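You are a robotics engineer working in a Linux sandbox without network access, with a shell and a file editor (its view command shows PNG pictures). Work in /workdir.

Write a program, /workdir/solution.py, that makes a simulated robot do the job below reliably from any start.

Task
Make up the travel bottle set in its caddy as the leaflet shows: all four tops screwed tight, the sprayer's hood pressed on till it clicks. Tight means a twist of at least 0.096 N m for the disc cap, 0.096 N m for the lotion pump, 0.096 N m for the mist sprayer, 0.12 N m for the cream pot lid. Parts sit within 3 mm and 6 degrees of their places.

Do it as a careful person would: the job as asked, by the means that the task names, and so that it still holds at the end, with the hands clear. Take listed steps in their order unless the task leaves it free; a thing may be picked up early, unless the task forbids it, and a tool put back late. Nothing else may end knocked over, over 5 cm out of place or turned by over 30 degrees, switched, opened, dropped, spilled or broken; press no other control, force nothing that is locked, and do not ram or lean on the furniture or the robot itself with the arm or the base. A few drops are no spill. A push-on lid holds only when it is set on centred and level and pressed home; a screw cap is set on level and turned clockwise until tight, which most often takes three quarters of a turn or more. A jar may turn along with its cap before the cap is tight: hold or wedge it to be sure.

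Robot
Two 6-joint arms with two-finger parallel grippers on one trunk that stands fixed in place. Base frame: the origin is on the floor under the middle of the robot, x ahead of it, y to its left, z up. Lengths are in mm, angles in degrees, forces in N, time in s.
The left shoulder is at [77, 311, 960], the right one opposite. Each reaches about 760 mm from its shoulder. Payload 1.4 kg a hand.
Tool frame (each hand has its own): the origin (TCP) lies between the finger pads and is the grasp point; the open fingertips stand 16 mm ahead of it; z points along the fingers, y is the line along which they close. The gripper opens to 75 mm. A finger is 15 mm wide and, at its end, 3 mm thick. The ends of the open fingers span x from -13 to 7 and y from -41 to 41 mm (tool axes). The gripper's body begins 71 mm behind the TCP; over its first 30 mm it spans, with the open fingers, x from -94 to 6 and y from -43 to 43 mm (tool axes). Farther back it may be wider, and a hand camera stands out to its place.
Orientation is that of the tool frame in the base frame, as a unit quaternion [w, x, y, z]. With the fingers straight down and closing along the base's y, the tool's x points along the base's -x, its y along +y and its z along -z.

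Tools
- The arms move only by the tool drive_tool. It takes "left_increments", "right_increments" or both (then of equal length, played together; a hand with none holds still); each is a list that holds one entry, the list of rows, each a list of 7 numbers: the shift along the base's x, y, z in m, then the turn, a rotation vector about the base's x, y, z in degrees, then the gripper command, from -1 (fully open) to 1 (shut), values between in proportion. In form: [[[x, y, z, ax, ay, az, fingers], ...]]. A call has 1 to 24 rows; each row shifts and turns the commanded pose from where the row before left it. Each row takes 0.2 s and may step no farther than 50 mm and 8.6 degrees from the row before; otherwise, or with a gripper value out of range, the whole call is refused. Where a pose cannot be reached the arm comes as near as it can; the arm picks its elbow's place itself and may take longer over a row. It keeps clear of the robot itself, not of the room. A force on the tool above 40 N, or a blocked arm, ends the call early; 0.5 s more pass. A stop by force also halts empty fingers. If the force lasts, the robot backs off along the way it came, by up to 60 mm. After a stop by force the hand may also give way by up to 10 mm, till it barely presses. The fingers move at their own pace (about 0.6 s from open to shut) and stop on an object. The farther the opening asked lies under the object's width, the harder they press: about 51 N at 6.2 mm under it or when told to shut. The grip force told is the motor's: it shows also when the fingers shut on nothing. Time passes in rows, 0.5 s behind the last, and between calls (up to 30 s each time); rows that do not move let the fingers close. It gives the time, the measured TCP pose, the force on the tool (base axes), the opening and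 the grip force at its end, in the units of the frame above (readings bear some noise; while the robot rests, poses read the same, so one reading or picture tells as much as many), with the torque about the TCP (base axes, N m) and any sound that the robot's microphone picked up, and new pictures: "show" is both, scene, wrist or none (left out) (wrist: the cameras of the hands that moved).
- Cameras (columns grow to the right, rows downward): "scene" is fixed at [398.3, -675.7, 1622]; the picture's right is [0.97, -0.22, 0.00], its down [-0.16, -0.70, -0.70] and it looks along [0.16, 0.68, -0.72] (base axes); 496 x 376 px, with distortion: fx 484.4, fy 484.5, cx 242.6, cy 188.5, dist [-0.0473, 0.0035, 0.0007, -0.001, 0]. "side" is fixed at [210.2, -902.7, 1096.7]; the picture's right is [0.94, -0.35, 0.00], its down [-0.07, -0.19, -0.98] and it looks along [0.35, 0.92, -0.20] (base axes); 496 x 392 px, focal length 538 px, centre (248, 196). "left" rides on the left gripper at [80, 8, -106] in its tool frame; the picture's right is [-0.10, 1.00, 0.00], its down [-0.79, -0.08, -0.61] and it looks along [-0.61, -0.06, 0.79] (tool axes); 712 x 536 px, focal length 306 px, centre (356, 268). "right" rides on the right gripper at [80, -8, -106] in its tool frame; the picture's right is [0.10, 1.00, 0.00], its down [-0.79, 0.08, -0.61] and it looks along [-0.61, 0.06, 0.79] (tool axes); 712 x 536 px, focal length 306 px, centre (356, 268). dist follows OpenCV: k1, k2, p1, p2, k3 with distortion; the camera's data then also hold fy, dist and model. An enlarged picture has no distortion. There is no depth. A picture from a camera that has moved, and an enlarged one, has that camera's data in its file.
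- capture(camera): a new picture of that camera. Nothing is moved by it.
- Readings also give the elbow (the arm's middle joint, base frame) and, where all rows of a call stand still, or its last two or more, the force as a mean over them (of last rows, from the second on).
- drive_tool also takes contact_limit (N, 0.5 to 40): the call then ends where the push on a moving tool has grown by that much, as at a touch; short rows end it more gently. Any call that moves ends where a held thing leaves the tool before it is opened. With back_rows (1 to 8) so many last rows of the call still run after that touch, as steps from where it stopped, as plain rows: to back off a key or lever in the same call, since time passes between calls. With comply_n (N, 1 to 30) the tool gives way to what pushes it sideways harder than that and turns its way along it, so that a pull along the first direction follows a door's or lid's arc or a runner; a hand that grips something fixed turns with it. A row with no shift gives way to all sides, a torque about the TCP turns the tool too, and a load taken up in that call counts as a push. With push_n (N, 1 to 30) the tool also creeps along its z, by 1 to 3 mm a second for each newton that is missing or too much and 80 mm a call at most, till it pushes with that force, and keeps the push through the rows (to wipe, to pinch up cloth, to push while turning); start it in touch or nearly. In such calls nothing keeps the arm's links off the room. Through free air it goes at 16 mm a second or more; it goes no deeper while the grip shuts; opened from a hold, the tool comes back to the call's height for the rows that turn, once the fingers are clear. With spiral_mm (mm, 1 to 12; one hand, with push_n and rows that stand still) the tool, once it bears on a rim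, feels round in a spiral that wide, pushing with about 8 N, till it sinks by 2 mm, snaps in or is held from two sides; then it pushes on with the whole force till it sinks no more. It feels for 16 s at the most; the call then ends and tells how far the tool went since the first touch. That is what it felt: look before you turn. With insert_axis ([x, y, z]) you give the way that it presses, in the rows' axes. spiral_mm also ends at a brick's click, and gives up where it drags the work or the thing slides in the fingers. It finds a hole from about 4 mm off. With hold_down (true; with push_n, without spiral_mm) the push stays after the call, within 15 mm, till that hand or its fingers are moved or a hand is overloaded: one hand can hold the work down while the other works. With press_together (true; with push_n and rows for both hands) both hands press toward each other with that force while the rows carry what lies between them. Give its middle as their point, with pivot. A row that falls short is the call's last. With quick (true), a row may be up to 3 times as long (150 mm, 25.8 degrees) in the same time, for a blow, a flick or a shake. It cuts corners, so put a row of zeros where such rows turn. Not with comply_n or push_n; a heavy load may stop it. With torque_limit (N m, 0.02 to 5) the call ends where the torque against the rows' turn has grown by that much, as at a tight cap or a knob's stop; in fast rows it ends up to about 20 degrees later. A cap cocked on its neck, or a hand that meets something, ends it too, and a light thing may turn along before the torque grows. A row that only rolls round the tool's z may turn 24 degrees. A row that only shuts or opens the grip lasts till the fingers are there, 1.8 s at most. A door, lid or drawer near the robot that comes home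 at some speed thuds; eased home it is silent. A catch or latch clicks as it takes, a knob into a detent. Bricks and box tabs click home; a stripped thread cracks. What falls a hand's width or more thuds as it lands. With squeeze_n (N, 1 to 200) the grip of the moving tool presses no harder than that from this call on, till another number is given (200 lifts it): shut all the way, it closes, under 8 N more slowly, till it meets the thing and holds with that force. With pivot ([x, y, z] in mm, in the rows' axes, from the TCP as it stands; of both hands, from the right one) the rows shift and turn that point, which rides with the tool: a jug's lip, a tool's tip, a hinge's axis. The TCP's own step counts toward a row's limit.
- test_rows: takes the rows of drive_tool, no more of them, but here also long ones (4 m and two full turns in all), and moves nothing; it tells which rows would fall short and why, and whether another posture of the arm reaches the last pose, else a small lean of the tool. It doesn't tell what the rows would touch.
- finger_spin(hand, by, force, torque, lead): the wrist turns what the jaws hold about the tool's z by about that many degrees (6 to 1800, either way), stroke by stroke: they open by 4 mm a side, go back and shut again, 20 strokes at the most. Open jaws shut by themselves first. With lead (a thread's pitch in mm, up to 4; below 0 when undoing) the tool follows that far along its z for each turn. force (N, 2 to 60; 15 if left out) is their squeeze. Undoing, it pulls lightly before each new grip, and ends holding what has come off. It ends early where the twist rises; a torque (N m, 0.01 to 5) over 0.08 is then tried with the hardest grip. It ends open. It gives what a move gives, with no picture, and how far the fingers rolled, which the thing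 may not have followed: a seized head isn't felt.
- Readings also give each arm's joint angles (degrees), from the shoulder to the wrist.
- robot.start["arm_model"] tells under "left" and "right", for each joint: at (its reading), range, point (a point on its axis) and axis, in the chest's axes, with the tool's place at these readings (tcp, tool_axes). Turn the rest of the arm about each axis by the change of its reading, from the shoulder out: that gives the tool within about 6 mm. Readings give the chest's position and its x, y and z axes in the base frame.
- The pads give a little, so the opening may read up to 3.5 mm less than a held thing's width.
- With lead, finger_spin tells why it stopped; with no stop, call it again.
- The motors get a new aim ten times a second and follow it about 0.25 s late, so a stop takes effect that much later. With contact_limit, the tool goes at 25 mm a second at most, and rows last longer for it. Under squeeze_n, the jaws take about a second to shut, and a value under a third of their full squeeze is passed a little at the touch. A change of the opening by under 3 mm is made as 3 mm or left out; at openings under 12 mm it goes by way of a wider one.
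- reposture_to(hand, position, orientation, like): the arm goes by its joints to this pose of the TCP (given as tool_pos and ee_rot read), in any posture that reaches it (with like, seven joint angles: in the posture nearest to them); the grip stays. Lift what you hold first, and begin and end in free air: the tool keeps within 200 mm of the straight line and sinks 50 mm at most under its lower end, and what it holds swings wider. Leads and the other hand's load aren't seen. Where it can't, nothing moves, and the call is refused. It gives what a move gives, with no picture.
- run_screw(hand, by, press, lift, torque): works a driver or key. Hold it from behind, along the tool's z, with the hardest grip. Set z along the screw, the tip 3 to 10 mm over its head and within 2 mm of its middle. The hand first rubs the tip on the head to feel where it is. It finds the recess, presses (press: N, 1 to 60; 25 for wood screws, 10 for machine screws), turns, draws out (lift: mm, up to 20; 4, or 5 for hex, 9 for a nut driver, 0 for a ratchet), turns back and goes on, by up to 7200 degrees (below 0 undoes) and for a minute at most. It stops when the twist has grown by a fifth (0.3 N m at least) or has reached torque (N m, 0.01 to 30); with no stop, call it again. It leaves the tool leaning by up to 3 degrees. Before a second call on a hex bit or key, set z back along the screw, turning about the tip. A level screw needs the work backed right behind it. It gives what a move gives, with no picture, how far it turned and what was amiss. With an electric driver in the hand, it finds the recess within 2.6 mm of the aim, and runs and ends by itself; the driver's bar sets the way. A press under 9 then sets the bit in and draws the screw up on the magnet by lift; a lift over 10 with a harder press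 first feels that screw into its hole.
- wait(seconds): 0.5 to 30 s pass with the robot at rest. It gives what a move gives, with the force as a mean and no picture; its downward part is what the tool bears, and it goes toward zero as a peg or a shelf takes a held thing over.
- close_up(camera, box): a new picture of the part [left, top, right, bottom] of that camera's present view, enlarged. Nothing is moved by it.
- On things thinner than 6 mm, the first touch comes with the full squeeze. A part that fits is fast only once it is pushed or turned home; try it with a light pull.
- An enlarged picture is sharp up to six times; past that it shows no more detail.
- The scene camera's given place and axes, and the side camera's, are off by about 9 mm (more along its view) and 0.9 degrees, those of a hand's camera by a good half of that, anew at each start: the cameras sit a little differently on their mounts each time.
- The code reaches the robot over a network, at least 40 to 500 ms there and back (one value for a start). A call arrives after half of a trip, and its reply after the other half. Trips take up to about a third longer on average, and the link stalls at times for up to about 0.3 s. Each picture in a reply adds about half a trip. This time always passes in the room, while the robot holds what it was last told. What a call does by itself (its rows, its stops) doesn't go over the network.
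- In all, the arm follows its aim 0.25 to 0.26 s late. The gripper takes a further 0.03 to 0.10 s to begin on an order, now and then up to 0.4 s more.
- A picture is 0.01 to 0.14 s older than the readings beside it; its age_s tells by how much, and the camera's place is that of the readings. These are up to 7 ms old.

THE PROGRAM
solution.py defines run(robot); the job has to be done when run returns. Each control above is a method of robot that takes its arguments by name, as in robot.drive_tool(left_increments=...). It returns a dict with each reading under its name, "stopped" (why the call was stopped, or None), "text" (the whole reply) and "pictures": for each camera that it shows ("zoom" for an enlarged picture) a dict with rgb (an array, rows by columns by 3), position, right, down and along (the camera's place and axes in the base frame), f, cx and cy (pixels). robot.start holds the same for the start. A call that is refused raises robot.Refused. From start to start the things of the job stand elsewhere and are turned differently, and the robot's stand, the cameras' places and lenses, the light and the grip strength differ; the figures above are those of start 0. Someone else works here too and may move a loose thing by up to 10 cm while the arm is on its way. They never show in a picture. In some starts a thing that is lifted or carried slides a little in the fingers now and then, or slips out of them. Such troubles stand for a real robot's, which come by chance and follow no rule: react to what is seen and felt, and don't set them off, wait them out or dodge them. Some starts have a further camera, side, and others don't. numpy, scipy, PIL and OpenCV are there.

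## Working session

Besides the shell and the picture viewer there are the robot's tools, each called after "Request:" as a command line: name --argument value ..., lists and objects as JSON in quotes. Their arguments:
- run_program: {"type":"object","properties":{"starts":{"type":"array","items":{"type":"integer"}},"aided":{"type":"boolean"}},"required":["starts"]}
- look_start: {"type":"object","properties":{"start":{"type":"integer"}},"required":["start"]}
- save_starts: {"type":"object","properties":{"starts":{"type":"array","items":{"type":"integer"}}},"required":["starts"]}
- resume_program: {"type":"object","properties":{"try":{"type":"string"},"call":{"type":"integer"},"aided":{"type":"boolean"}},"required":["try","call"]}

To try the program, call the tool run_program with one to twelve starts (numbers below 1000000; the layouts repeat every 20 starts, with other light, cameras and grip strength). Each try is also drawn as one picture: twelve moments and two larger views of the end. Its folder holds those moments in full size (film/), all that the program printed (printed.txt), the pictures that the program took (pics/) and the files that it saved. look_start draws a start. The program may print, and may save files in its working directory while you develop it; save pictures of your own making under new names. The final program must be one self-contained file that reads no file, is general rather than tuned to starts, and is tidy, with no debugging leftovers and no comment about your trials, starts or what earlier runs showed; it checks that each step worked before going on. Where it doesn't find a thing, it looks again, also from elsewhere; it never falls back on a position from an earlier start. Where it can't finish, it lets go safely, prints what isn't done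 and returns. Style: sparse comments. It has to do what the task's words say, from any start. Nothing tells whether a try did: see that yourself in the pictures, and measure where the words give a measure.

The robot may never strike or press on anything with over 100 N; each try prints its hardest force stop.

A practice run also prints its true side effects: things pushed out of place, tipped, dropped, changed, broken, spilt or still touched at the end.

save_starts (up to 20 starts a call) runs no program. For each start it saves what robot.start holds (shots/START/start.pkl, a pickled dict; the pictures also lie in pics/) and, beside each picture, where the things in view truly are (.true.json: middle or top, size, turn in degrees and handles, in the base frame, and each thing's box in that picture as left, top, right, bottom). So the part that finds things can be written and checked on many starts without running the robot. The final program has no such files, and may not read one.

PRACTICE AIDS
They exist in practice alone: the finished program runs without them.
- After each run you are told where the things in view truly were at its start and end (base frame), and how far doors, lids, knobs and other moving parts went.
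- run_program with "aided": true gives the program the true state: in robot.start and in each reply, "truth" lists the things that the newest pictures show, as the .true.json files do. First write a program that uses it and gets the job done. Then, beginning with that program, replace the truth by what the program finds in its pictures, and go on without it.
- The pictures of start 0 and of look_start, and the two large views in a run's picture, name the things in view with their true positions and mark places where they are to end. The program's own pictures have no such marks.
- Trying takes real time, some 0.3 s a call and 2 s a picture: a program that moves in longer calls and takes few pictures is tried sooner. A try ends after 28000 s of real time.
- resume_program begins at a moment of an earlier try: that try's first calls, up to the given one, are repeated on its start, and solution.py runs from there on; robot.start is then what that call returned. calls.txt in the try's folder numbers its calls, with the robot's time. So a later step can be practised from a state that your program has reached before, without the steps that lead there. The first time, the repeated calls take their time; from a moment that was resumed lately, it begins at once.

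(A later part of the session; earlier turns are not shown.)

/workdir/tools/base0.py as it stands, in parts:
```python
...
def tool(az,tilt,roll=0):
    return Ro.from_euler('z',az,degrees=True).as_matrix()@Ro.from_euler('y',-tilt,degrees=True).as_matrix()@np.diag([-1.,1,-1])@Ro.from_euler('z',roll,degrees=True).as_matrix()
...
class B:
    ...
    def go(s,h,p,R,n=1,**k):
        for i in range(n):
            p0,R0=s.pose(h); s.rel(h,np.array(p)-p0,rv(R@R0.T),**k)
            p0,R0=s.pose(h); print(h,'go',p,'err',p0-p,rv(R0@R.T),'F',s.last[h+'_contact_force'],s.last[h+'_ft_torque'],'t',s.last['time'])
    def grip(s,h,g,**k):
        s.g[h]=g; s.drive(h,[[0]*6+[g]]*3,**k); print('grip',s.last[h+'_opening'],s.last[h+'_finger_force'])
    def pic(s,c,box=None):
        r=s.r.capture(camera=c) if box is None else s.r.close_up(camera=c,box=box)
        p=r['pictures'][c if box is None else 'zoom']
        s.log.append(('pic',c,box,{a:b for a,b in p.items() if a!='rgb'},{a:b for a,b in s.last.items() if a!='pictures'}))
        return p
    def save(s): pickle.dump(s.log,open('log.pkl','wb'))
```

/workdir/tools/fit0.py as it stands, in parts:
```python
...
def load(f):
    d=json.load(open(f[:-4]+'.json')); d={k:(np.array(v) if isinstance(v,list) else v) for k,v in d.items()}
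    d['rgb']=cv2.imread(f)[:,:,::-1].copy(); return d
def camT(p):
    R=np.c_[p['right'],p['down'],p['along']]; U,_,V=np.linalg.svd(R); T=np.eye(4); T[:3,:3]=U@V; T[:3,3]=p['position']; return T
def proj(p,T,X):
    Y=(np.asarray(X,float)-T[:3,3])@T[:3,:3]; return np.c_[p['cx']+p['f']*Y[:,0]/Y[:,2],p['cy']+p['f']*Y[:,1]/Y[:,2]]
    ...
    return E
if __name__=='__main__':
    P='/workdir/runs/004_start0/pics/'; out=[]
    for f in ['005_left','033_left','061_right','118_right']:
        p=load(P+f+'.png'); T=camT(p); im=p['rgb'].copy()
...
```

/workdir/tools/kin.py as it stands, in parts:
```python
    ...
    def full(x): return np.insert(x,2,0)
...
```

View /tmp/a.png

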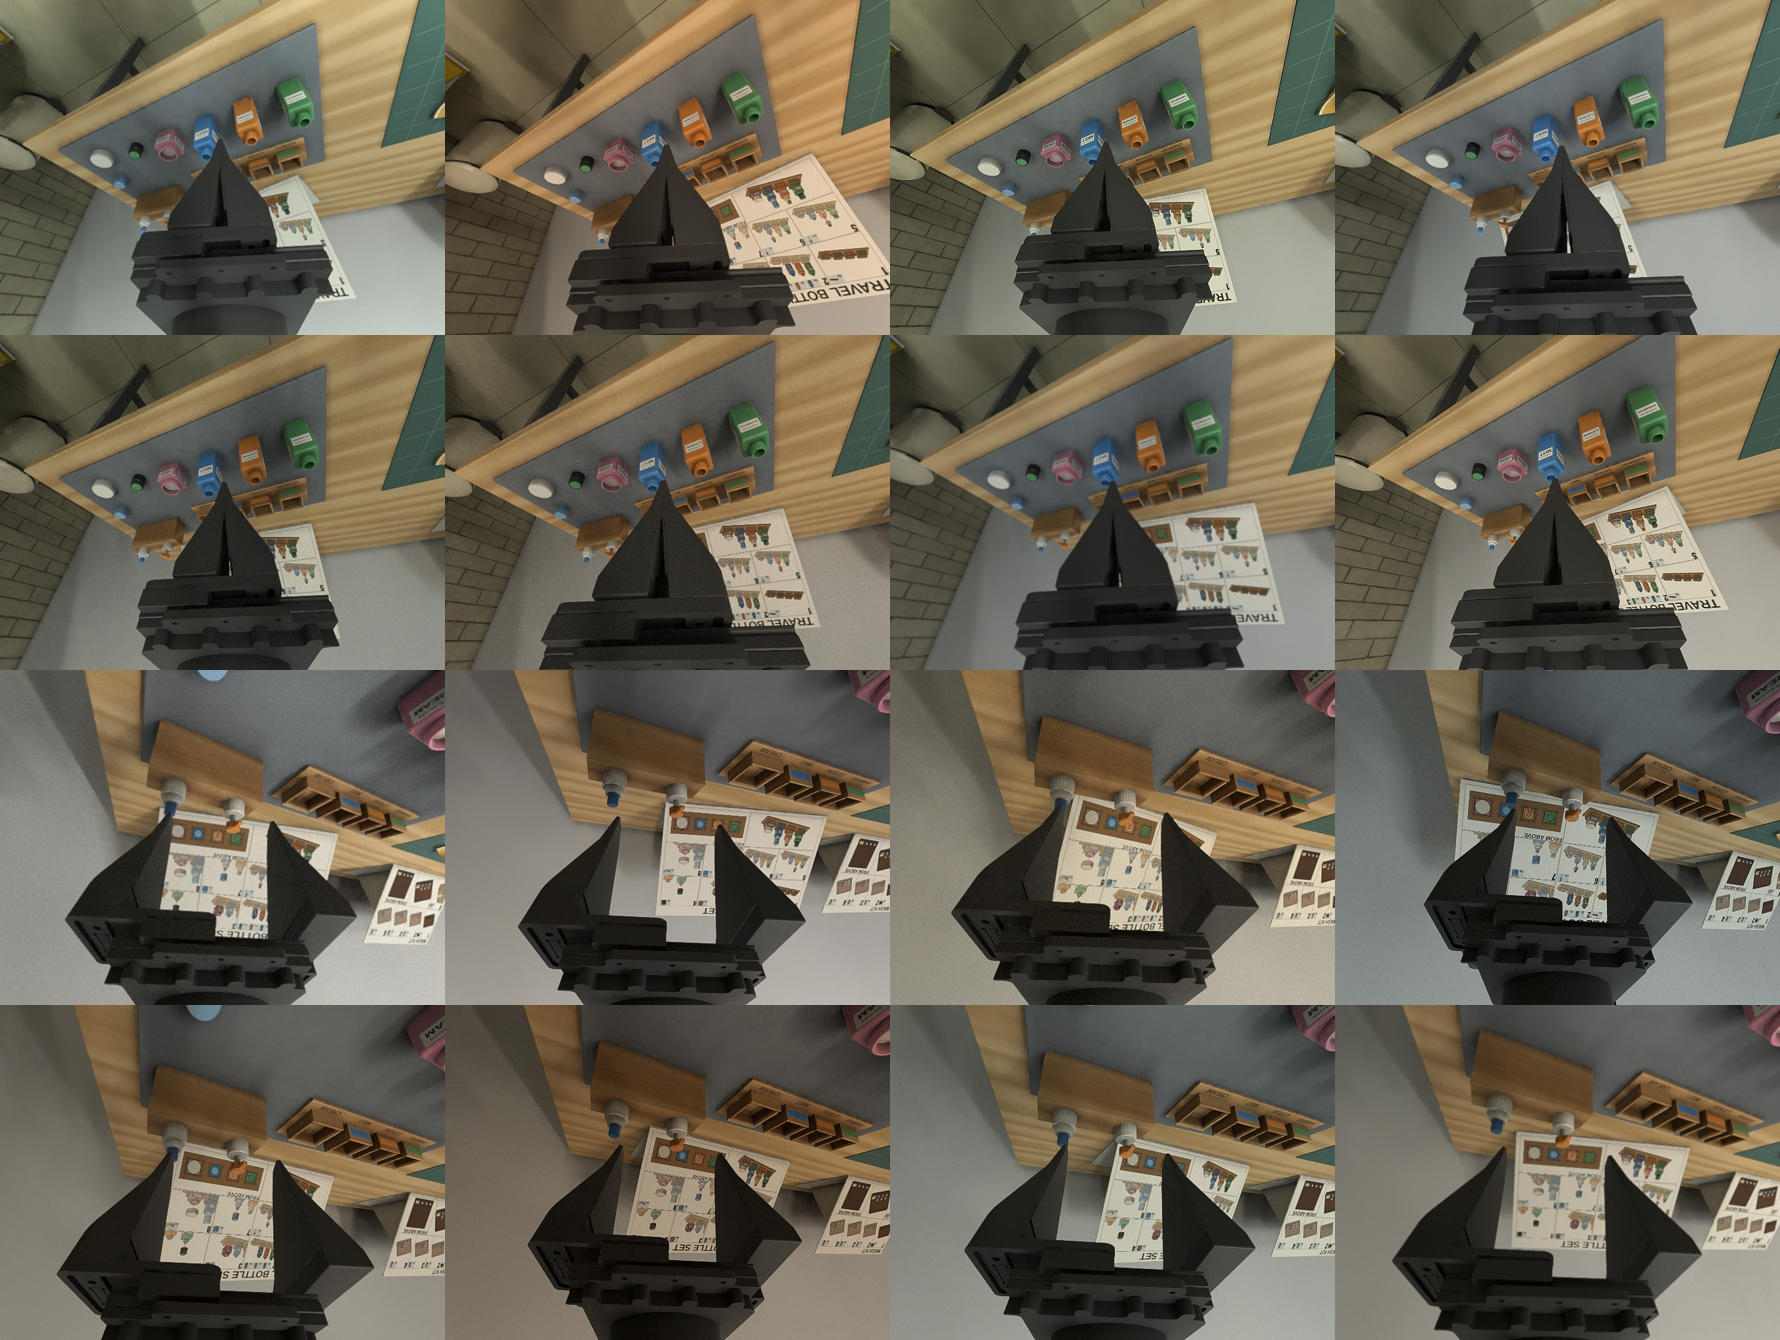

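```bash
cd /workdir; sed -i "s/print(h,'go'.*$/pass/; s/; print('grip'.*$//" tools/base0.py; cat tools/base0.py > solution.py; cat >> solution.py <<'E'
def run(robot):
    b=B(robot)
    b.go('right',(300,-400,1000),tool(0,15))
    b.go('left',(420,120,1000),tool(0,45),2)
    b.go('right',(400,-150,1020),tool(90,60),2)
    for g in (-1,1):
        b.grip('left',g); b.pic('right'); b.pic('right',[236,100,476,280])
    b.grip('right',1); b.grip('left',-1)
    b.go('right',(370,-120,1075),tool(90,55),2); b.pic('right')
    b.go('left',(380,120,1000),tool(0,0),2); b.pic('right')
    b.go('left',(380,120,1000),tool(-90,0),2); b.pic('right')
    b.grip('left',0); b.pic('right')
    b.go('left',(380,120,1000),tool(-45,0),2); b.pic('right')
    b.save()
E
```

```text
(no output)
```

Request:
run_program --starts '[2]'

```text
start 2: the program ran to its end; ended at 37 s after 27 calls; force stops 0; side effects: none; picture: runs/007_start2/film.png
truly, at the start (base frame, mm): green refill bottle middle [500.0, 235.0, 792.0], turned -90.0 degrees; orange refill bottle middle [500.0, 160.0, 792.0], turned -90.0 degrees; blue refill bottle middle [500.0, 85.0, 792.0], turned -90.0 degrees; pink cream pot middle [500.0, 5.0, 773.0], turned -90.0 degrees; disc cap middle [490.0, -75.0, 760.0], turned -90.0 degrees; lotion pump middle [656.0, -110.0, 803.0], turned -90.0 degrees; mist sprayer middle [660.0, -185.0, 802.0], turned -90.0 degrees; sprayer hood middle [555.0, -185.0, 761.0], turned 180.0 degrees; cream pot lid middle [480.0, -160.0, 756.0], turned -90.0 degrees; hair towel middle [576.0, 576.0, 763.0], its own corners [[556.0, 567.0, 745.0], [682.0, 479.0, 748.0], [667.0, 660.0, 745.0], [465.0, 712.0, 745.0]], 33% lying open
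truly, at the end (base frame, mm): green refill bottle middle [500.0, 235.0, 792.0], turned -90.0 degrees; orange refill bottle middle [500.0, 160.0, 792.0], turned -90.0 degrees; blue refill bottle middle [500.0, 85.0, 792.0], turned -90.0 degrees; pink cream pot middle [500.0, 5.0, 773.0], turned -90.0 degrees; disc cap middle [490.0, -75.0, 760.0], turned -90.0 degrees; lotion pump middle [656.0, -110.0, 803.0], turned -90.0 degrees; mist sprayer middle [660.0, -185.0, 802.0], turned -90.0 degrees; sprayer hood middle [555.0, -185.0, 761.0], turned 180.0 degrees; cream pot lid middle [480.0, -160.0, 756.0], turned -90.0 degrees; grey work board middle [575.0, 25.0, 777.0], turned -90.0 degrees; bottle caddy middle [655.0, 110.0, 765.0], turned -90.0 degrees
```

```bash
cd /workdir; ls runs/007_start2/pics/*.png | xargs -n1 basename | tr '\n' ' '; python3 - <<'E'
from PIL import Image
import glob, numpy as np
fs=[f for f in sorted(glob.glob('/workdir/runs/007_start2/pics/*.png')) if '000_' not in f]
W=Image.new('RGB',(600*3,452*3))
for k,f in enumerate(fs):
    a=np.array(Image.open(f).rotate(180).resize((600,452),Image.LANCZOS))/255.
    W.paste(Image.fromarray((a**0.6*255).astype('uint8')),((k%3)*600,(k//3)*452))
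W.save('/tmp/a.png')
E
```

```text
000_left.png 000_right.png 000_scene.png 000_side.png 009_right.png 010_zoom.png 012_right.png 013_zoom.png 019_right.png 023_right.png 027_right.png 029_right.png 033_right.png 
```

View /tmp/a.png

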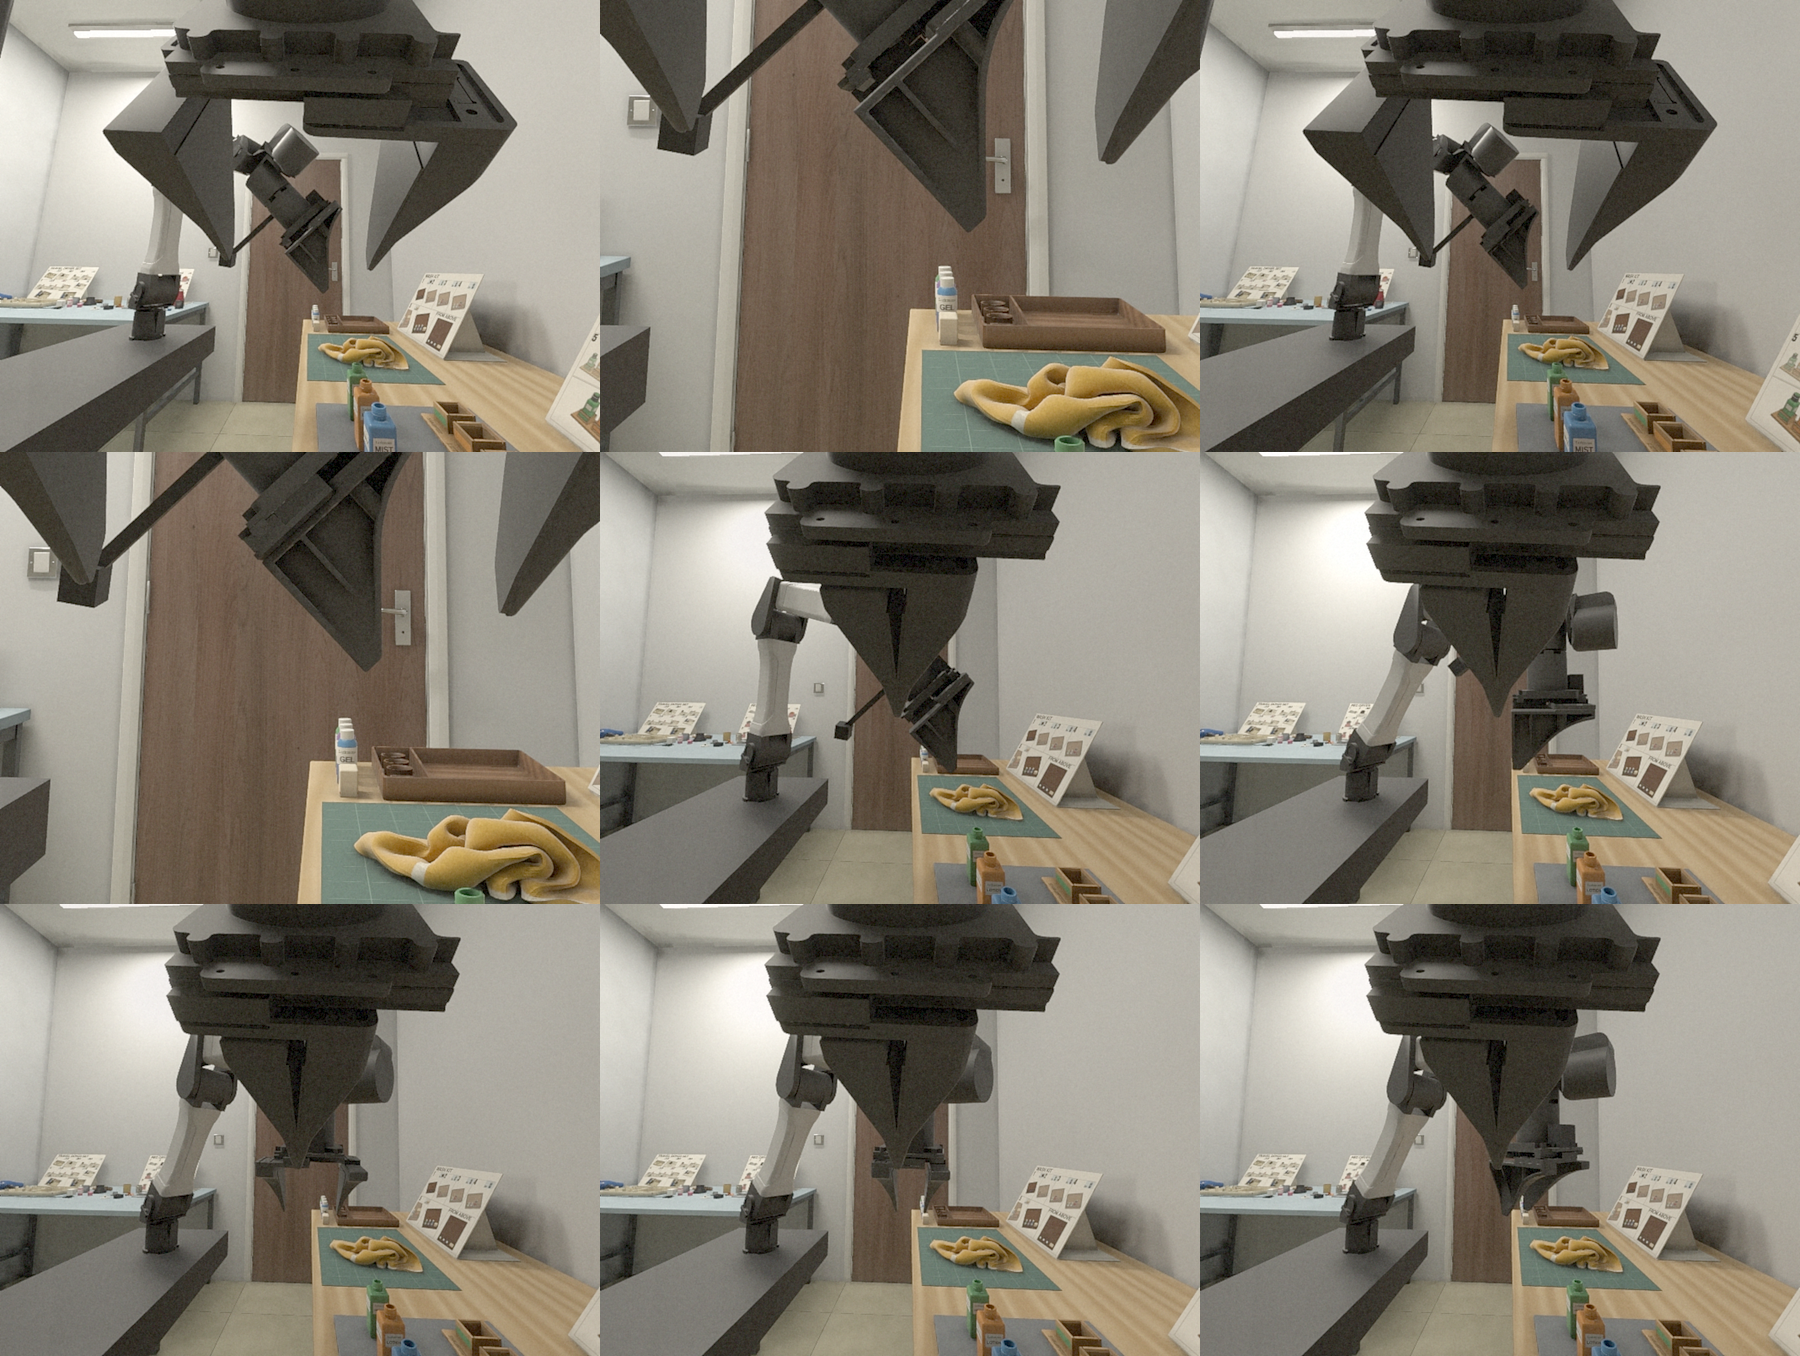

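```bash
cd /workdir; cat > /tmp/r.py <<'E'
import sys; sys.path.insert(0,'tools')
from fit0 import *
import pickle
log=pickle.load(open('runs/007_start2/log.pkl','rb')); pics=[l for l in log if l[0]=='pic']
fs=[f for f in sorted(glob.glob('runs/007_start2/pics/*.png')) if '000_' not in f]
out=[]
for k,plane in ((3,'xz'),(6,'yz')):
    p=load(fs[k]); T=camT(p); s=pics[k][4]; q=s['left_ee_rot']; R=Ro.from_quat([q[1],q[2],q[3],q[0]]).as_matrix(); t=np.array(s['left_tool_pos'])
    print(R.T@(T[:3,3]-t))
    a,z=np.meshgrid(np.arange(-130,130,.33),np.arange(-170,50,.33))
    X=np.stack([a,0*a-5,z],-1) if plane=='xz' else np.stack([0*a,a,z],-1)
    u=proj(p,T,X.reshape(-1,3)@R.T+t).reshape(*a.shape,2).astype('f4')
    im=cv2.remap(p['rgb'],u[...,0],u[...,1],cv2.INTER_CUBIC); im=((im/255.)**.55*255).astype('u1')
    for v in range(-120,130,20):
        x=int((v+130)/.33); cv2.line(im,(x,0),(x,999),(255,0,0),1); cv2.putText(im,str(v),(x+2,12),0,.4,(255,255,0))
    for v in range(-160,50,20):
        y=int((v+170)/.33); cv2.line(im,(0,y),(999,y),(255,0,0),1); cv2.putText(im,str(v),(2,y-2),0,.4,(255,255,0))
    out.append(im)
cv2.imwrite('/tmp/a.png',np.hstack(out)[:,:,::-1])
L=sorted(glob.glob('runs/006_start2/pics/*.png')); L=[f for f in L if '000_' not in f]
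print(L[10:14])
ims=[((cv2.imread(f)/255.)**.55*255).astype('u1') for f in L[10:14]]
cv2.imwrite('/tmp/b.png',np.vstack([np.hstack(ims[:2]),np.hstack(ims[2:])]))
E
python3 /tmp/r.py
```

```text
[   8.16 -399.64  -12.29]
[-372.85    3.53  -85.35]
['runs/006_start2/pics/030_left.png', 'runs/006_start2/pics/032_left.png', 'runs/006_start2/pics/034_left.png', 'runs/006_start2/pics/035_zoom.png']
```

View /tmp/a.png

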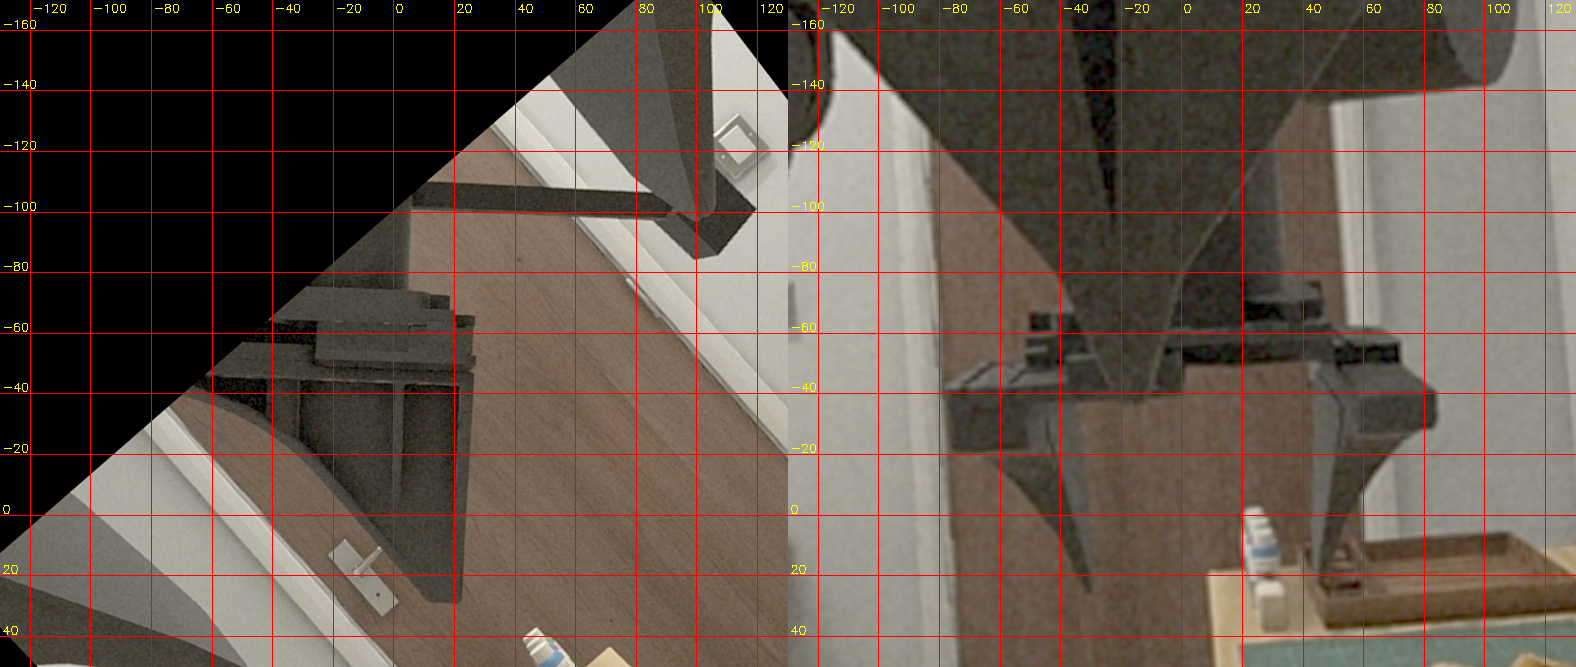

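View /tmp/b.png

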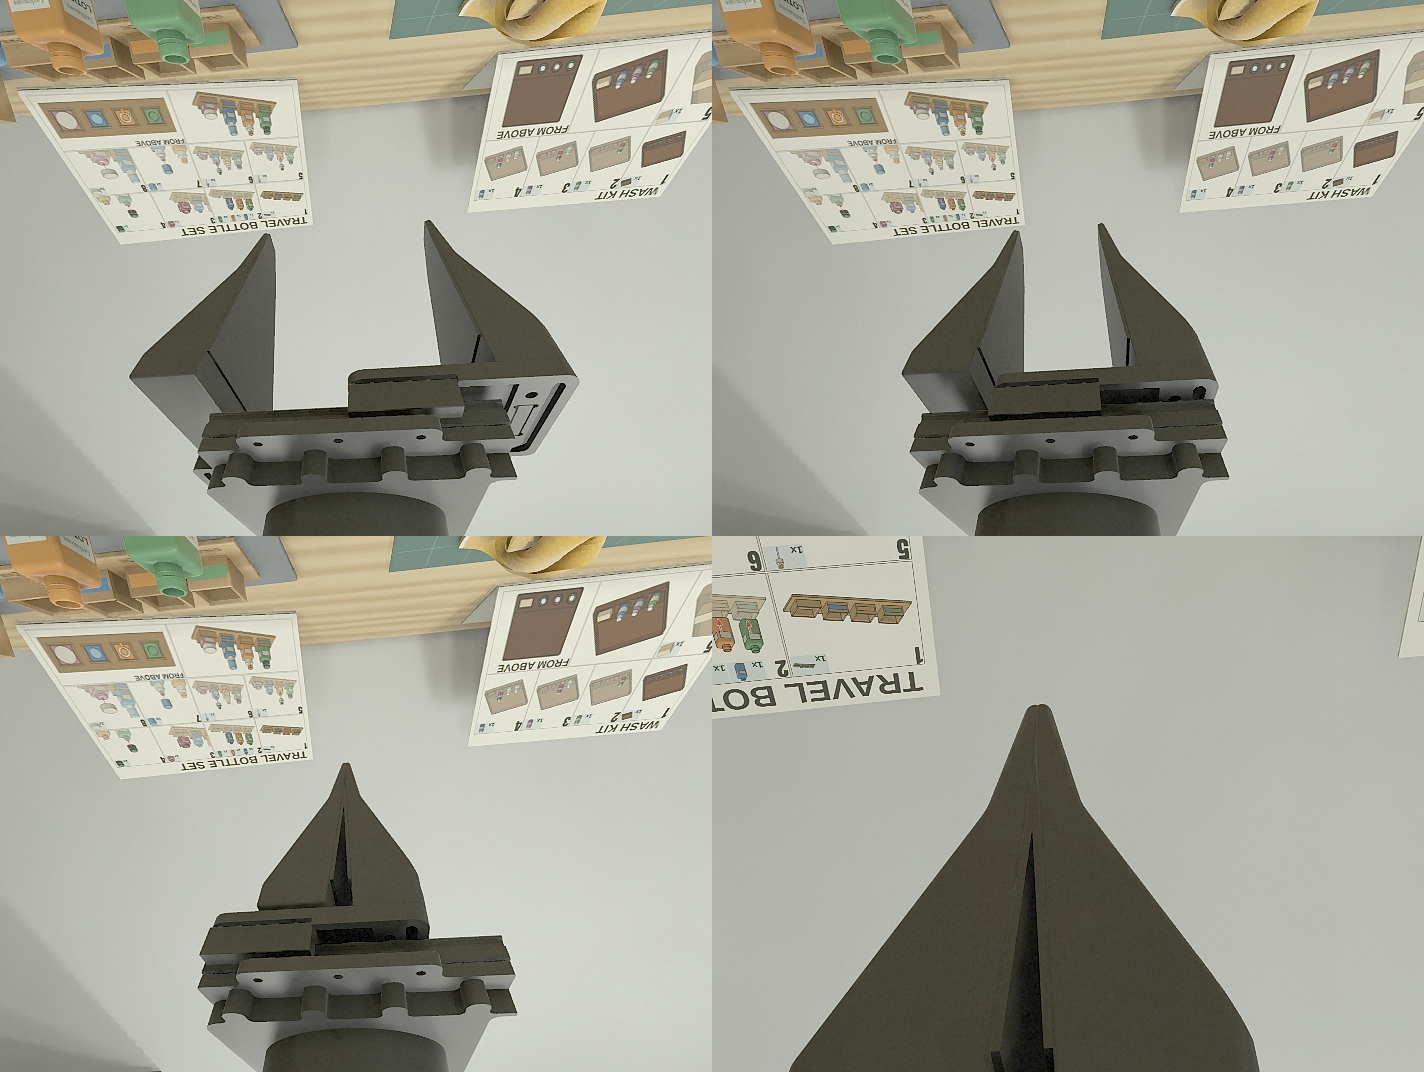

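```bash
cd /workdir; mkdir -p src
cat > src/a_geo.py <<'E'
import numpy as np
import cv2
from scipy.spatial import ConvexHull
from scipy.spatial.transform import Rotation

UP = np.array([0.0, 0.0, 1.0])


# ---------------------------------------------------------------- poses

def rot(vector):
    return Rotation.from_rotvec(np.array(vector, float), degrees=True).as_matrix()


def rotvec(R):
    return Rotation.from_matrix(R).as_rotvec(degrees=True)


def pose(place=(0, 0, 0), R=None):
    T = np.eye(4)
    T[:3, 3] = place
    if R is not None:
        T[:3, :3] = R
    return T


def upright(place, yaw=0.0):
    return pose(place, rot(UP * yaw))


def inv(T):
    return pose(-T[:3, :3].T @ T[:3, 3], T[:3, :3].T)


def apply(T, points):
    return np.asarray(points, float) @ T[:3, :3].T + T[:3, 3]


def nudged(T, d):
    """T shifted by d[:3] (mm) and turned about its own origin by d[3:] (degrees)."""
    return pose(T[:3, 3] + d[:3], rot(d[3:]) @ T[:3, :3])


def gap(A, B):
    """The nudge that takes B to A."""
    return np.r_[A[:3, 3] - B[:3, 3], rotvec(A[:3, :3] @ B[:3, :3].T)]


def yaw_of(T):
    return np.degrees(np.arctan2(T[1, 0] - T[0, 1], T[0, 0] + T[1, 1]))


def lean_of(T):
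    return np.degrees(np.arccos(np.clip(T[2, 2], -1, 1)))


def wrap(angle, period=360.0):
    return (angle + period / 2) % period - period / 2


def unit(v):
    return v / np.maximum(np.linalg.norm(v, axis=-1, keepdims=True), 1e-9)


def norm(v):
    return float(np.linalg.norm(v))


# ---------------------------------------------------------------- shapes

class Solid:
    """A convex lump with the name of its colour."""

    def __init__(self, corners, colour):
        self.corners = np.array(corners, float)
        planes = ConvexHull(self.corners).equations
        self.planes = planes[np.unique(planes.round(3), axis=0, return_index=True)[1]]
        self.middle = self.corners.mean(0)
        self.radius = np.linalg.norm(self.corners - self.middle, axis=1).max()
        self.colour = colour


class Shape:
    """Solids, and points on the edges that a camera can see of them.

    An edge point is: place, tangent, radius of its rounding (signed, for the side), the
    direction in which it faces, the least cosine with that direction, and a weight.
    """

    def __init__(self, step=2.5):
        self.step, self.solids, self.edges = step, [], np.zeros((0, 12))

    def points(self, P, T, radius=0.0, facing=(0, 0, 0), cosine=-1.0, weight=1.0):
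        rows = np.zeros((len(P), 12))
        rows[:, :3], rows[:, 3:6], rows[:, 6] = P, unit(np.asarray(T, float)), radius
        rows[:, 7:10], rows[:, 10], rows[:, 11] = facing, cosine, weight
        self.edges = np.vstack([self.edges, rows])

    def line(self, a, b, step=None, **options):
        a, b = np.array(a, float), np.array(b, float)
        n = max(2, int(norm(b - a) / (step or self.step)))
        self.points(a + np.outer((np.arange(n) + 0.5) / n, b - a), b - a, **options)

    def loop(self, corners, **options):
        for a, b in zip(corners, corners[1:] + corners[:1]):
            self.line(a, b, **options)

    def ring(self, r, z, **options):
        a = np.linspace(0, 2 * np.pi, max(16, int(4 * np.pi * r / self.step)), endpoint=False)
        self.points(np.c_[r * np.cos(a), r * np.sin(a), z + 0 * a], np.c_[-np.sin(a), np.cos(a), 0 * a], **options)

    def drum(self, r, z0, z1, colour, outline=True, weight=1.0):
        a = np.linspace(0, 2 * np.pi, 16, endpoint=False)
        self.solids.append(Solid([(r * np.cos(t), r * np.sin(t), z) for t in a for z in (z0, z1)], colour))
        for side in (r, -r) if outline else ():
            self.line((0, 0, z0 + 0.5), (0, 0, z1 - 0.5), step=self.step / 2, radius=side, weight=weight)

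    def block(self, low, high, colour, rounding=0.0, outline=True, weight=1.0):
        low, high = np.array(low, float), np.array(high, float)
        middle, half, axes = (low + high) / 2, (high - low) / 2 - rounding, np.eye(3)
        signs = np.array([(i, j, k) for i in (-1, 1) for j in (-1, 1) for k in (-1, 1)])
        self.solids.append(Solid([middle + s * (half + rounding * e) for s in signs for e in axes], colour))
        for k in range(3) if outline else ():
            for i, j in ((-1, -1), (-1, 1), (1, -1), (1, 1)):
                out = i * axes[k - 1] + j * axes[k - 2]
                a, b = middle + (out - axes[k]) * half, middle + (out + axes[k]) * half
                if rounding:
                    for side in (rounding, -rounding):
                        self.line(a, b, radius=side, facing=unit(out), cosine=0.7, weight=weight)
                else:
                    self.line(a, b, weight=weight)

    def label(self, middle, facing, half_width, half_height):
        middle, side = np.array(middle, float), np.cross(UP, facing) * half_width
        self.loop([middle + i * side + j * half_height * UP for i, j in ((-1, -1), (1, -1), (1, 1), (-1, 1))],
                  facing=facing, cosine=0.25)


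def hidden(eye, points, placed_solids, shrink=0.45):
    """Which of the points lie behind one of the solids, given as (pose, solid)."""
    out = np.zeros(len(points), bool)
    rays = points - eye
    length2 = (rays ** 2).sum(1)
    for T, solid in placed_solids:
        to_middle = apply(T, solid.middle) - eye
        t = np.clip(rays @ to_middle / length2, 0, 1)
        near = np.flatnonzero((((rays * t[:, None] - to_middle) ** 2).sum(1) < (solid.radius - min(shrink, 0)) ** 2) & ~out)
        if len(near):
            normals = solid.planes[:, :3] @ T[:3, :3].T
            outside = normals @ (eye - T[:3, 3]) + solid.planes[:, 3] + shrink
            rate = rays[near] @ normals.T
            cross = -outside / np.where(np.abs(rate) < 1e-9, 1e-9, rate)
            enter = np.where(rate < 0, cross, 0).max(1)
            out[near] = np.maximum(enter, 0) < np.where(rate >= 0, cross, 1).min(1).clip(None, 1)
    return out
E
cat > tools/shapes_p.py <<'E'
import sys; sys.path.insert(0,'/workdir/src')
from a_geo import *
D0=dict(b_half=17,b_rad=3,b_h=74,b_nr=9.5,b_ir=7.5,b_top=89,b_n0=78,b_lw=13,b_lz=54,b_lh=9,
 p_half=21,p_rad=3,p_h=38,p_nr=18,p_ir=16,p_top=51,p_lw=16,p_lz=26,p_lh=7.5,
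 c_x=5,c_y0=97,c_y1=37,c_y2=-23,c_y3=-90,c_o=23,c_o3=27,c_w=3.5,c_h=34,c_h3=26,c_b=6,c_sw=17,c_sz=19,c_sh=7,c_hx=40,c_hy=135,
 k_x=85,k_y=-172.5,k_hx=20,k_hy=65,k_h=66,
 d_r=12.8,d_h1=15,d_r2=12,d_h=23,d_gr=9.5,d_top=24,
 l_r=20.8,l_h=15,l_r2=20,l_top=16,
 h_r=13,h_h=24.5,h_r2=12,h_top=25.5,
 u_r=12.8,u_h=15.5,u_sr=3.5,u_z1=27,u_hr=8,u_z2=36,u_r2=12,u_h2=16.5,u_hr2=7,u_top=37,
 s_r2=10,s_z2=23,s_br=6,s_z3=36.5,
 w_hx=150,w_hy=260,w_rad=2)
def flask(D,k,colour):
    g=lambda n:D[k+'_'+n]
    s=Shape(); h=g('half')
    s.block((-h,-h,0),(h,h,g('h')),colour,g('rad'))
    s.drum(g('nr'),g('h'),g('top'),colour,outline=False)
    s.ring(g('nr'),g('top')); s.ring(g('ir'),g('top'))
    for f in ((1,0,0),(-1,0,0),(0,1,0),(0,-1,0)):
        s.label(np.array(f)*(h+.15)+UP*g('lz'),f,g('lw'),g('lh'))
    return s
def caddy(D):
    s=Shape(3.5); s.block((-D['c_hx'],-D['c_hy'],0),(D['c_hx'],D['c_hy'],D['c_b']),'wood',1.0)
    for k in range(4):
        o,h=(D['c_o3'],D['c_h3']) if k==3 else (D['c_o'],D['c_h']); x,y=D['c_x'],D['c_y%d'%k]
        s.block((x-o,y-o,D['c_b']),(x+o,y+o,h),'wood')
        i=o-D['c_w']; s.loop([(x-i,y-i,h),(x+i,y-i,h),(x+i,y+i,h),(x-i,y+i,h)],weight=.5)
        if k<3: s.label((x-o-.1,y,D['c_sz']),(-1,0,0),D['c_sw'],D['c_sh'])
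    return s
def board(D):
    s=Shape(8); s.block((-D['w_hx'],-D['w_hy'],-8),(D['w_hx'],D['w_hy'],0),'grey',D['w_rad']); s.step=4
    s.block((D['k_x']-D['k_hx'],D['k_y']-D['k_hy'],0),(D['k_x']+D['k_hx'],D['k_y']+D['k_hy'],D['k_h']),'wood'); return s
def disc(D):
    s=Shape(); s.drum(D['d_r'],0,D['d_h1'],'black'); s.drum(D['d_r2'],D['d_h1'],D['d_h'],'black'); s.ring(D['d_r'],0); s.ring(D['d_gr'],D['d_top']); return s
def lid(D):
    s=Shape(); s.drum(D['l_r'],0,D['l_h'],'white'); s.ring(D['l_r'],0); s.ring(D['l_r'],D['l_h']); return s
def hood(D):
    s=Shape(); s.drum(D['h_r'],0,D['h_h'],'sky'); s.ring(D['h_r'],0); s.ring(D['h_r'],D['h_h']); return s
def pump(D):
    s=Shape(); s.drum(D['u_r'],0,D['u_h'],'white'); s.ring(D['u_r'],0); s.ring(D['u_r'],D['u_h'])
    s.drum(D['u_sr'],D['u_h'],D['u_z1'],'white'); s.drum(D['u_hr'],D['u_z1'],D['u_z2'],'orange'); s.ring(D['u_hr'],D['u_z1']); s.ring(D['u_hr'],D['u_z2'])
    s.block((-20,-3,30),(-6,3,36),'orange',outline=False); return s
def sprayer(D):
    s=Shape(); s.drum(D['u_r'],0,D['u_h'],'white'); s.ring(D['u_r'],0); s.ring(D['u_r'],D['u_h'])
    s.drum(D['s_r2'],D['u_h'],D['s_z2'],'white'); s.drum(D['s_br'],D['s_z2'],D['s_z3'],'blue'); s.ring(D['s_br'],D['s_z3']); s.ring(D['s_br'],D['s_z2']); return s
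def world(D):
    return dict(board=(board(D),upright((575,25,748))),caddy=(caddy(D),upright((655,110,748))),
      green=(flask(D,'b','green'),upright((500,235,748))),orange=(flask(D,'b','orange'),upright((500,160,748))),blue=(flask(D,'b','blue'),upright((500,85,748))),
      pot=(flask(D,'p','pink'),upright((500,5,748))),disc=(disc(D),upright((490,-75,748))),lid=(lid(D),upright((480,-160,748))),hood=(hood(D),upright((555,-185,748))),
      pump=(pump(D),upright((660,-110,814))),sprayer=(sprayer(D),upright((660,-185,814))))
E
cat > tools/boot.py <<'E'
import sys; sys.path.insert(0,'/workdir/tools')
from shapes_p import *
from fit0 import load,camT,proj
import glob,pickle
from scipy.optimize import minimize
PRO=dict(grey=(0,0),wood=(.33,-.62),green=(-.63,-.6),orange=(.55,-1.),blue=(-.68,.38),pink=(.66,.22),sky=(-.25,.14),white=(.06,-.12),black=(0,0))
def chroma(rgb):
    a=np.log(cv2.GaussianBlur(rgb.astype('f4'),(0,0),1.5)+4); return np.dstack([a[...,0]-a[...,1],a[...,2]-a[...,1]])
def grip_mask(rgb):
    g=cv2.GaussianBlur(rgb.astype('f4').mean(2),(0,0),1); m=np.zeros(g.shape,'u1')
    cv2.fillPoly(m,[np.array([(255,195),(445,195),(660,380),(600,536),(110,536),(70,380)])],1)
    d=((g<72)&(m>0)).astype('u1'); d=cv2.morphologyEx(d,cv2.MORPH_OPEN,np.ones((3,3)))
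    d[430:]=m[430:]
    n,l=cv2.connectedComponents(d); return cv2.dilate((l==l[500,356]).astype('u1'),np.ones((7,7)))>0
def render(p,T,W):
    lab=np.full(p['rgb'].shape[:2],-1,'i4'); items=[(pose((575,25,740)),Solid([(x,y,z) for x in(-185,190) for y in(-290,330) for z in(-5,0)],'wood'))]
    rest=[(Tb,s) for sh,Tb in W.values() for s in sh.solids]
    items+=[rest[0]]+sorted(rest[1:],key=lambda a:-norm(apply(a[0],a[1].middle)-T[:3,3])-(300 if a[1].radius>100 else 0))
    cols=[]
    for k,(Tb,s) in enumerate(items):
        X=apply(Tb,s.corners); X=np.vstack([X[:,None]*(1-t)+X[None]*t for t in np.linspace(0,.5,14)]).reshape(-1,3) if s.radius>100 else X
        X=X[(X-T[:3,3])@T[:3,2]>25]; cols.append(s.colour)
        if len(X)>3: cv2.fillConvexPoly(lab,cv2.convexHull(proj(p,T,X).astype('i4')),k)
    return lab,cols
def align(p,T,W,span=10):
    C=chroma(p['rgb']); m=grip_mask(p['rgb']); rng=np.random.default_rng(0)
    for it in range(2):
        lab,cols=render(p,T,W); pts=[];exp=[]
        for k,c in enumerate(cols):
            v,u=np.nonzero(lab==k)
            if len(v)<20: continue
            i=rng.choice(len(v),int(len(v)**.5*1.0)); pts.append(np.c_[u[i],v[i]]); exp+= [PRO[c]]*len(i)
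        pts=np.vstack(pts); exp=np.array(exp)
        b=C[(lab==1)&~m]; b=b[np.abs(b).sum(1)<.5]; wb=np.median(b,0)
        X=np.c_[(pts-[p['cx'],p['cy']])/p['f'],np.ones(len(pts))]
        def cost(R):
            Y=np.einsum('kij,nj->kni',R,X); u=(p['cx']+p['f']*Y[...,0]/Y[...,2]).astype(int); v=(p['cy']+p['f']*Y[...,1]/Y[...,2]).astype(int)
            ok=(u>=0)&(u<712)&(v>=0)&(v<536); u=u.clip(0,711); v=v.clip(0,535); ok&=~m[v,u]
            d=np.minimum(np.linalg.norm(C[v,u]-wb-exp,axis=2),.5); return np.where(ok,d,.25).mean(1)
        best=np.zeros(3)
        for sp,st in (((span,2),(2,.5)) if it==0 else ((1.5,.5),)):
            g=np.arange(-sp,sp+.01,st); G=best+np.stack(np.meshgrid(g,g,g),-1).reshape(-1,3); c=cost(rot(G)); best=G[c.argmin()]
        T=pose(T[:3,3],T[:3,:3]@rot(best).T)
    return T,c.min()
def edge_points(p,T,sh,Tb):
    E=sh.edges; P=apply(Tb,E[:,:3]); Tn=E[:,3:6]@Tb[:3,:3].T; F=E[:,7:10]@Tb[:3,:3].T
    V=T[:3,3]-P; Vp=V-(V*Tn).sum(1)[:,None]*Tn; d=np.linalg.norm(Vp,axis=1); r=E[:,6]; k=np.abs(r)/d
    out=np.sign(r)[:,None]*unit(np.cross(Tn,Vp))*np.sqrt(1-k**2).clip(0)[:,None]+unit(Vp)*k[:,None]
    P=P+np.abs(r)[:,None]*out
    ok=np.where(r!=0,(out*F).sum(1),(unit(V)*F).sum(1))>=E[:,10]
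    return P,Tn,ok
def samples(p,T,W,mask=None):
    o=[edge_points(p,T,*W[n]) for n in W]; P,Tn,ok=[np.concatenate([a[i] for a in o]) for i in range(3)]
    ok&=(P-T[:3,3])@T[:3,2]>30; u=proj(p,T,P); h,w=p['rgb'].shape[:2]
    ok&=(u[:,0]>5)&(u[:,0]<w-5)&(u[:,1]>5)&(u[:,1]<h-5)
    if mask is not None:
        b=mask[0]; ub=proj(b,T,P).astype(int); ok&=~mask[1][ub[:,1].clip(0,535),ub[:,0].clip(0,711)]
    i=np.flatnonzero(ok); i=i[~hidden(T[:3,3],P[i],[(Tb,s) for sh,Tb in W.values() for s in sh.solids])]
    return i,P,Tn
def search(p,T,P,Tn,Wd):
    u=proj(p,T,P); t=unit(proj(p,T,P+Tn*.1)-u); n=np.c_[-t[:,1],t[:,0]]
    if 'g' not in p: p['g']=cv2.GaussianBlur(p['rgb'].astype('f4'),(0,0),.7)
    s=np.arange(-Wd-1,Wd+1.01,.5); prof=0
    for k in (-1.5,0,1.5):
        q=(u[:,None]+s[None,:,None]*n[:,None]+k*t[:,None]-.5).astype('f4'); prof=prof+cv2.remap(p['g'],q[...,0],q[...,1],cv2.INTER_LINEAR,borderMode=cv2.BORDER_REPLICATE)/3
    g=np.linalg.norm(prof[:,2:]-prof[:,:-2],axis=2); s=s[1:-1]
    pk=(g[:,1:-1]>g[:,:-2])&(g[:,1:-1]>=g[:,2:]); sc=np.where(pk,g[:,1:-1]/(g[:,1:-1]+15)*np.exp(-.5*(s[1:-1]/(Wd*.7))**2),0)
    j=sc.argmax(1)+1; r=np.arange(len(j)); a,b,c=g[r,j-1],g[r,j],g[r,j+1]
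    off=s[j]+.25*(a-c)/np.minimum(a-2*b+c,-1e-6); w=np.where((b>3)&(sc.max(1)>0),b/(b+10),0)
    return u+np.where(w>0,off,0)[:,None]*n,n,w
def jac(p,T,P,n):
    Y=(P-T[:3,3])@T[:3,:3]; a=np.c_[n,-(n*Y[:,:2]).sum(1)/Y[:,2]]*(p['f']/Y[:,2])[:,None]@T[:3,:3].T
    return a,Y[:,2]
def refine(p,T,W,mask,Ws=(14,10,7,5,4,3,3)):
    T0=T
    for Wd in Ws:
        i,P,Tn=samples(p,T,W,mask); P=P[i]; e,n,w=search(p,T,P,Tn[i],Wd)
        for k in range(3):
            r=((proj(p,T,P)-e)*n).sum(1); a,z=jac(p,T,P,n); J=-np.c_[a,np.cross(P-T[:3,3],a)*np.pi/180]
            ww=w/(1+(r/(Wd/4))**2); pr=np.diag(1/np.array([10,10,10,3,3,3.])**2)*Wd**2/4
            T=nudged(T,-np.linalg.solve(J.T@(J*ww[:,None])+pr,J.T@(ww*r)+pr@gap(T,T0)))
    return T,np.mean((np.abs(r)<1)&(w>0))
def draw(p,T,W,mask=None,sc=1):
    im=cv2.resize(p['rgb'],None,fx=sc,fy=sc,interpolation=cv2.INTER_CUBIC); i,P,_=samples(p,T,W,mask)
    for q in proj(p,T,P[i])*sc-.5: cv2.circle(im,(int(q[0]*16),int(q[1]*16)),12,(255,0,0),-1,cv2.LINE_AA,4)
    return im
if __name__=='__main__':
    W=world(D0); out=[]
    for f in ['005_left','033_left','096_right','118_right']:
        p=load('/workdir/runs/004_start0/pics/'+f+'.png'); T,c=align(p,camT(p),W); m=(p,grip_mask(p['rgb'])); T,q=refine(p,T,W,m); print(f,c,q,gap(T,camT(p)))
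        out.append(draw(p,T,W,m,1.4)[:450,:][::-1,::-1])
    cv2.imwrite('/tmp/a.png',np.vstack([np.hstack(out[:2]),np.hstack(out[2:])])[:,:,::-1])
E
time python3 tools/boot.py
```

```text
005_left 0.23217971932690815 0.7370786516853932 [5.7  0.37 9.58 1.66 1.78 0.63]
033_left 0.18635293686836224 0.4876385336743393 [-0.25  2.44  5.3   0.9   2.06  0.26]
096_right 0.23141652058724058 0.6537824406405301 [ 1.6  -9.52  2.08 -2.6   2.95  2.84]
118_right 0.17683154574596666 0.4638233054074638 [-1.56 -7.54 -5.79 -4.57  2.16  1.77]
real	0m2.875s
user	0m2.597s
sys	0m0.341s
```

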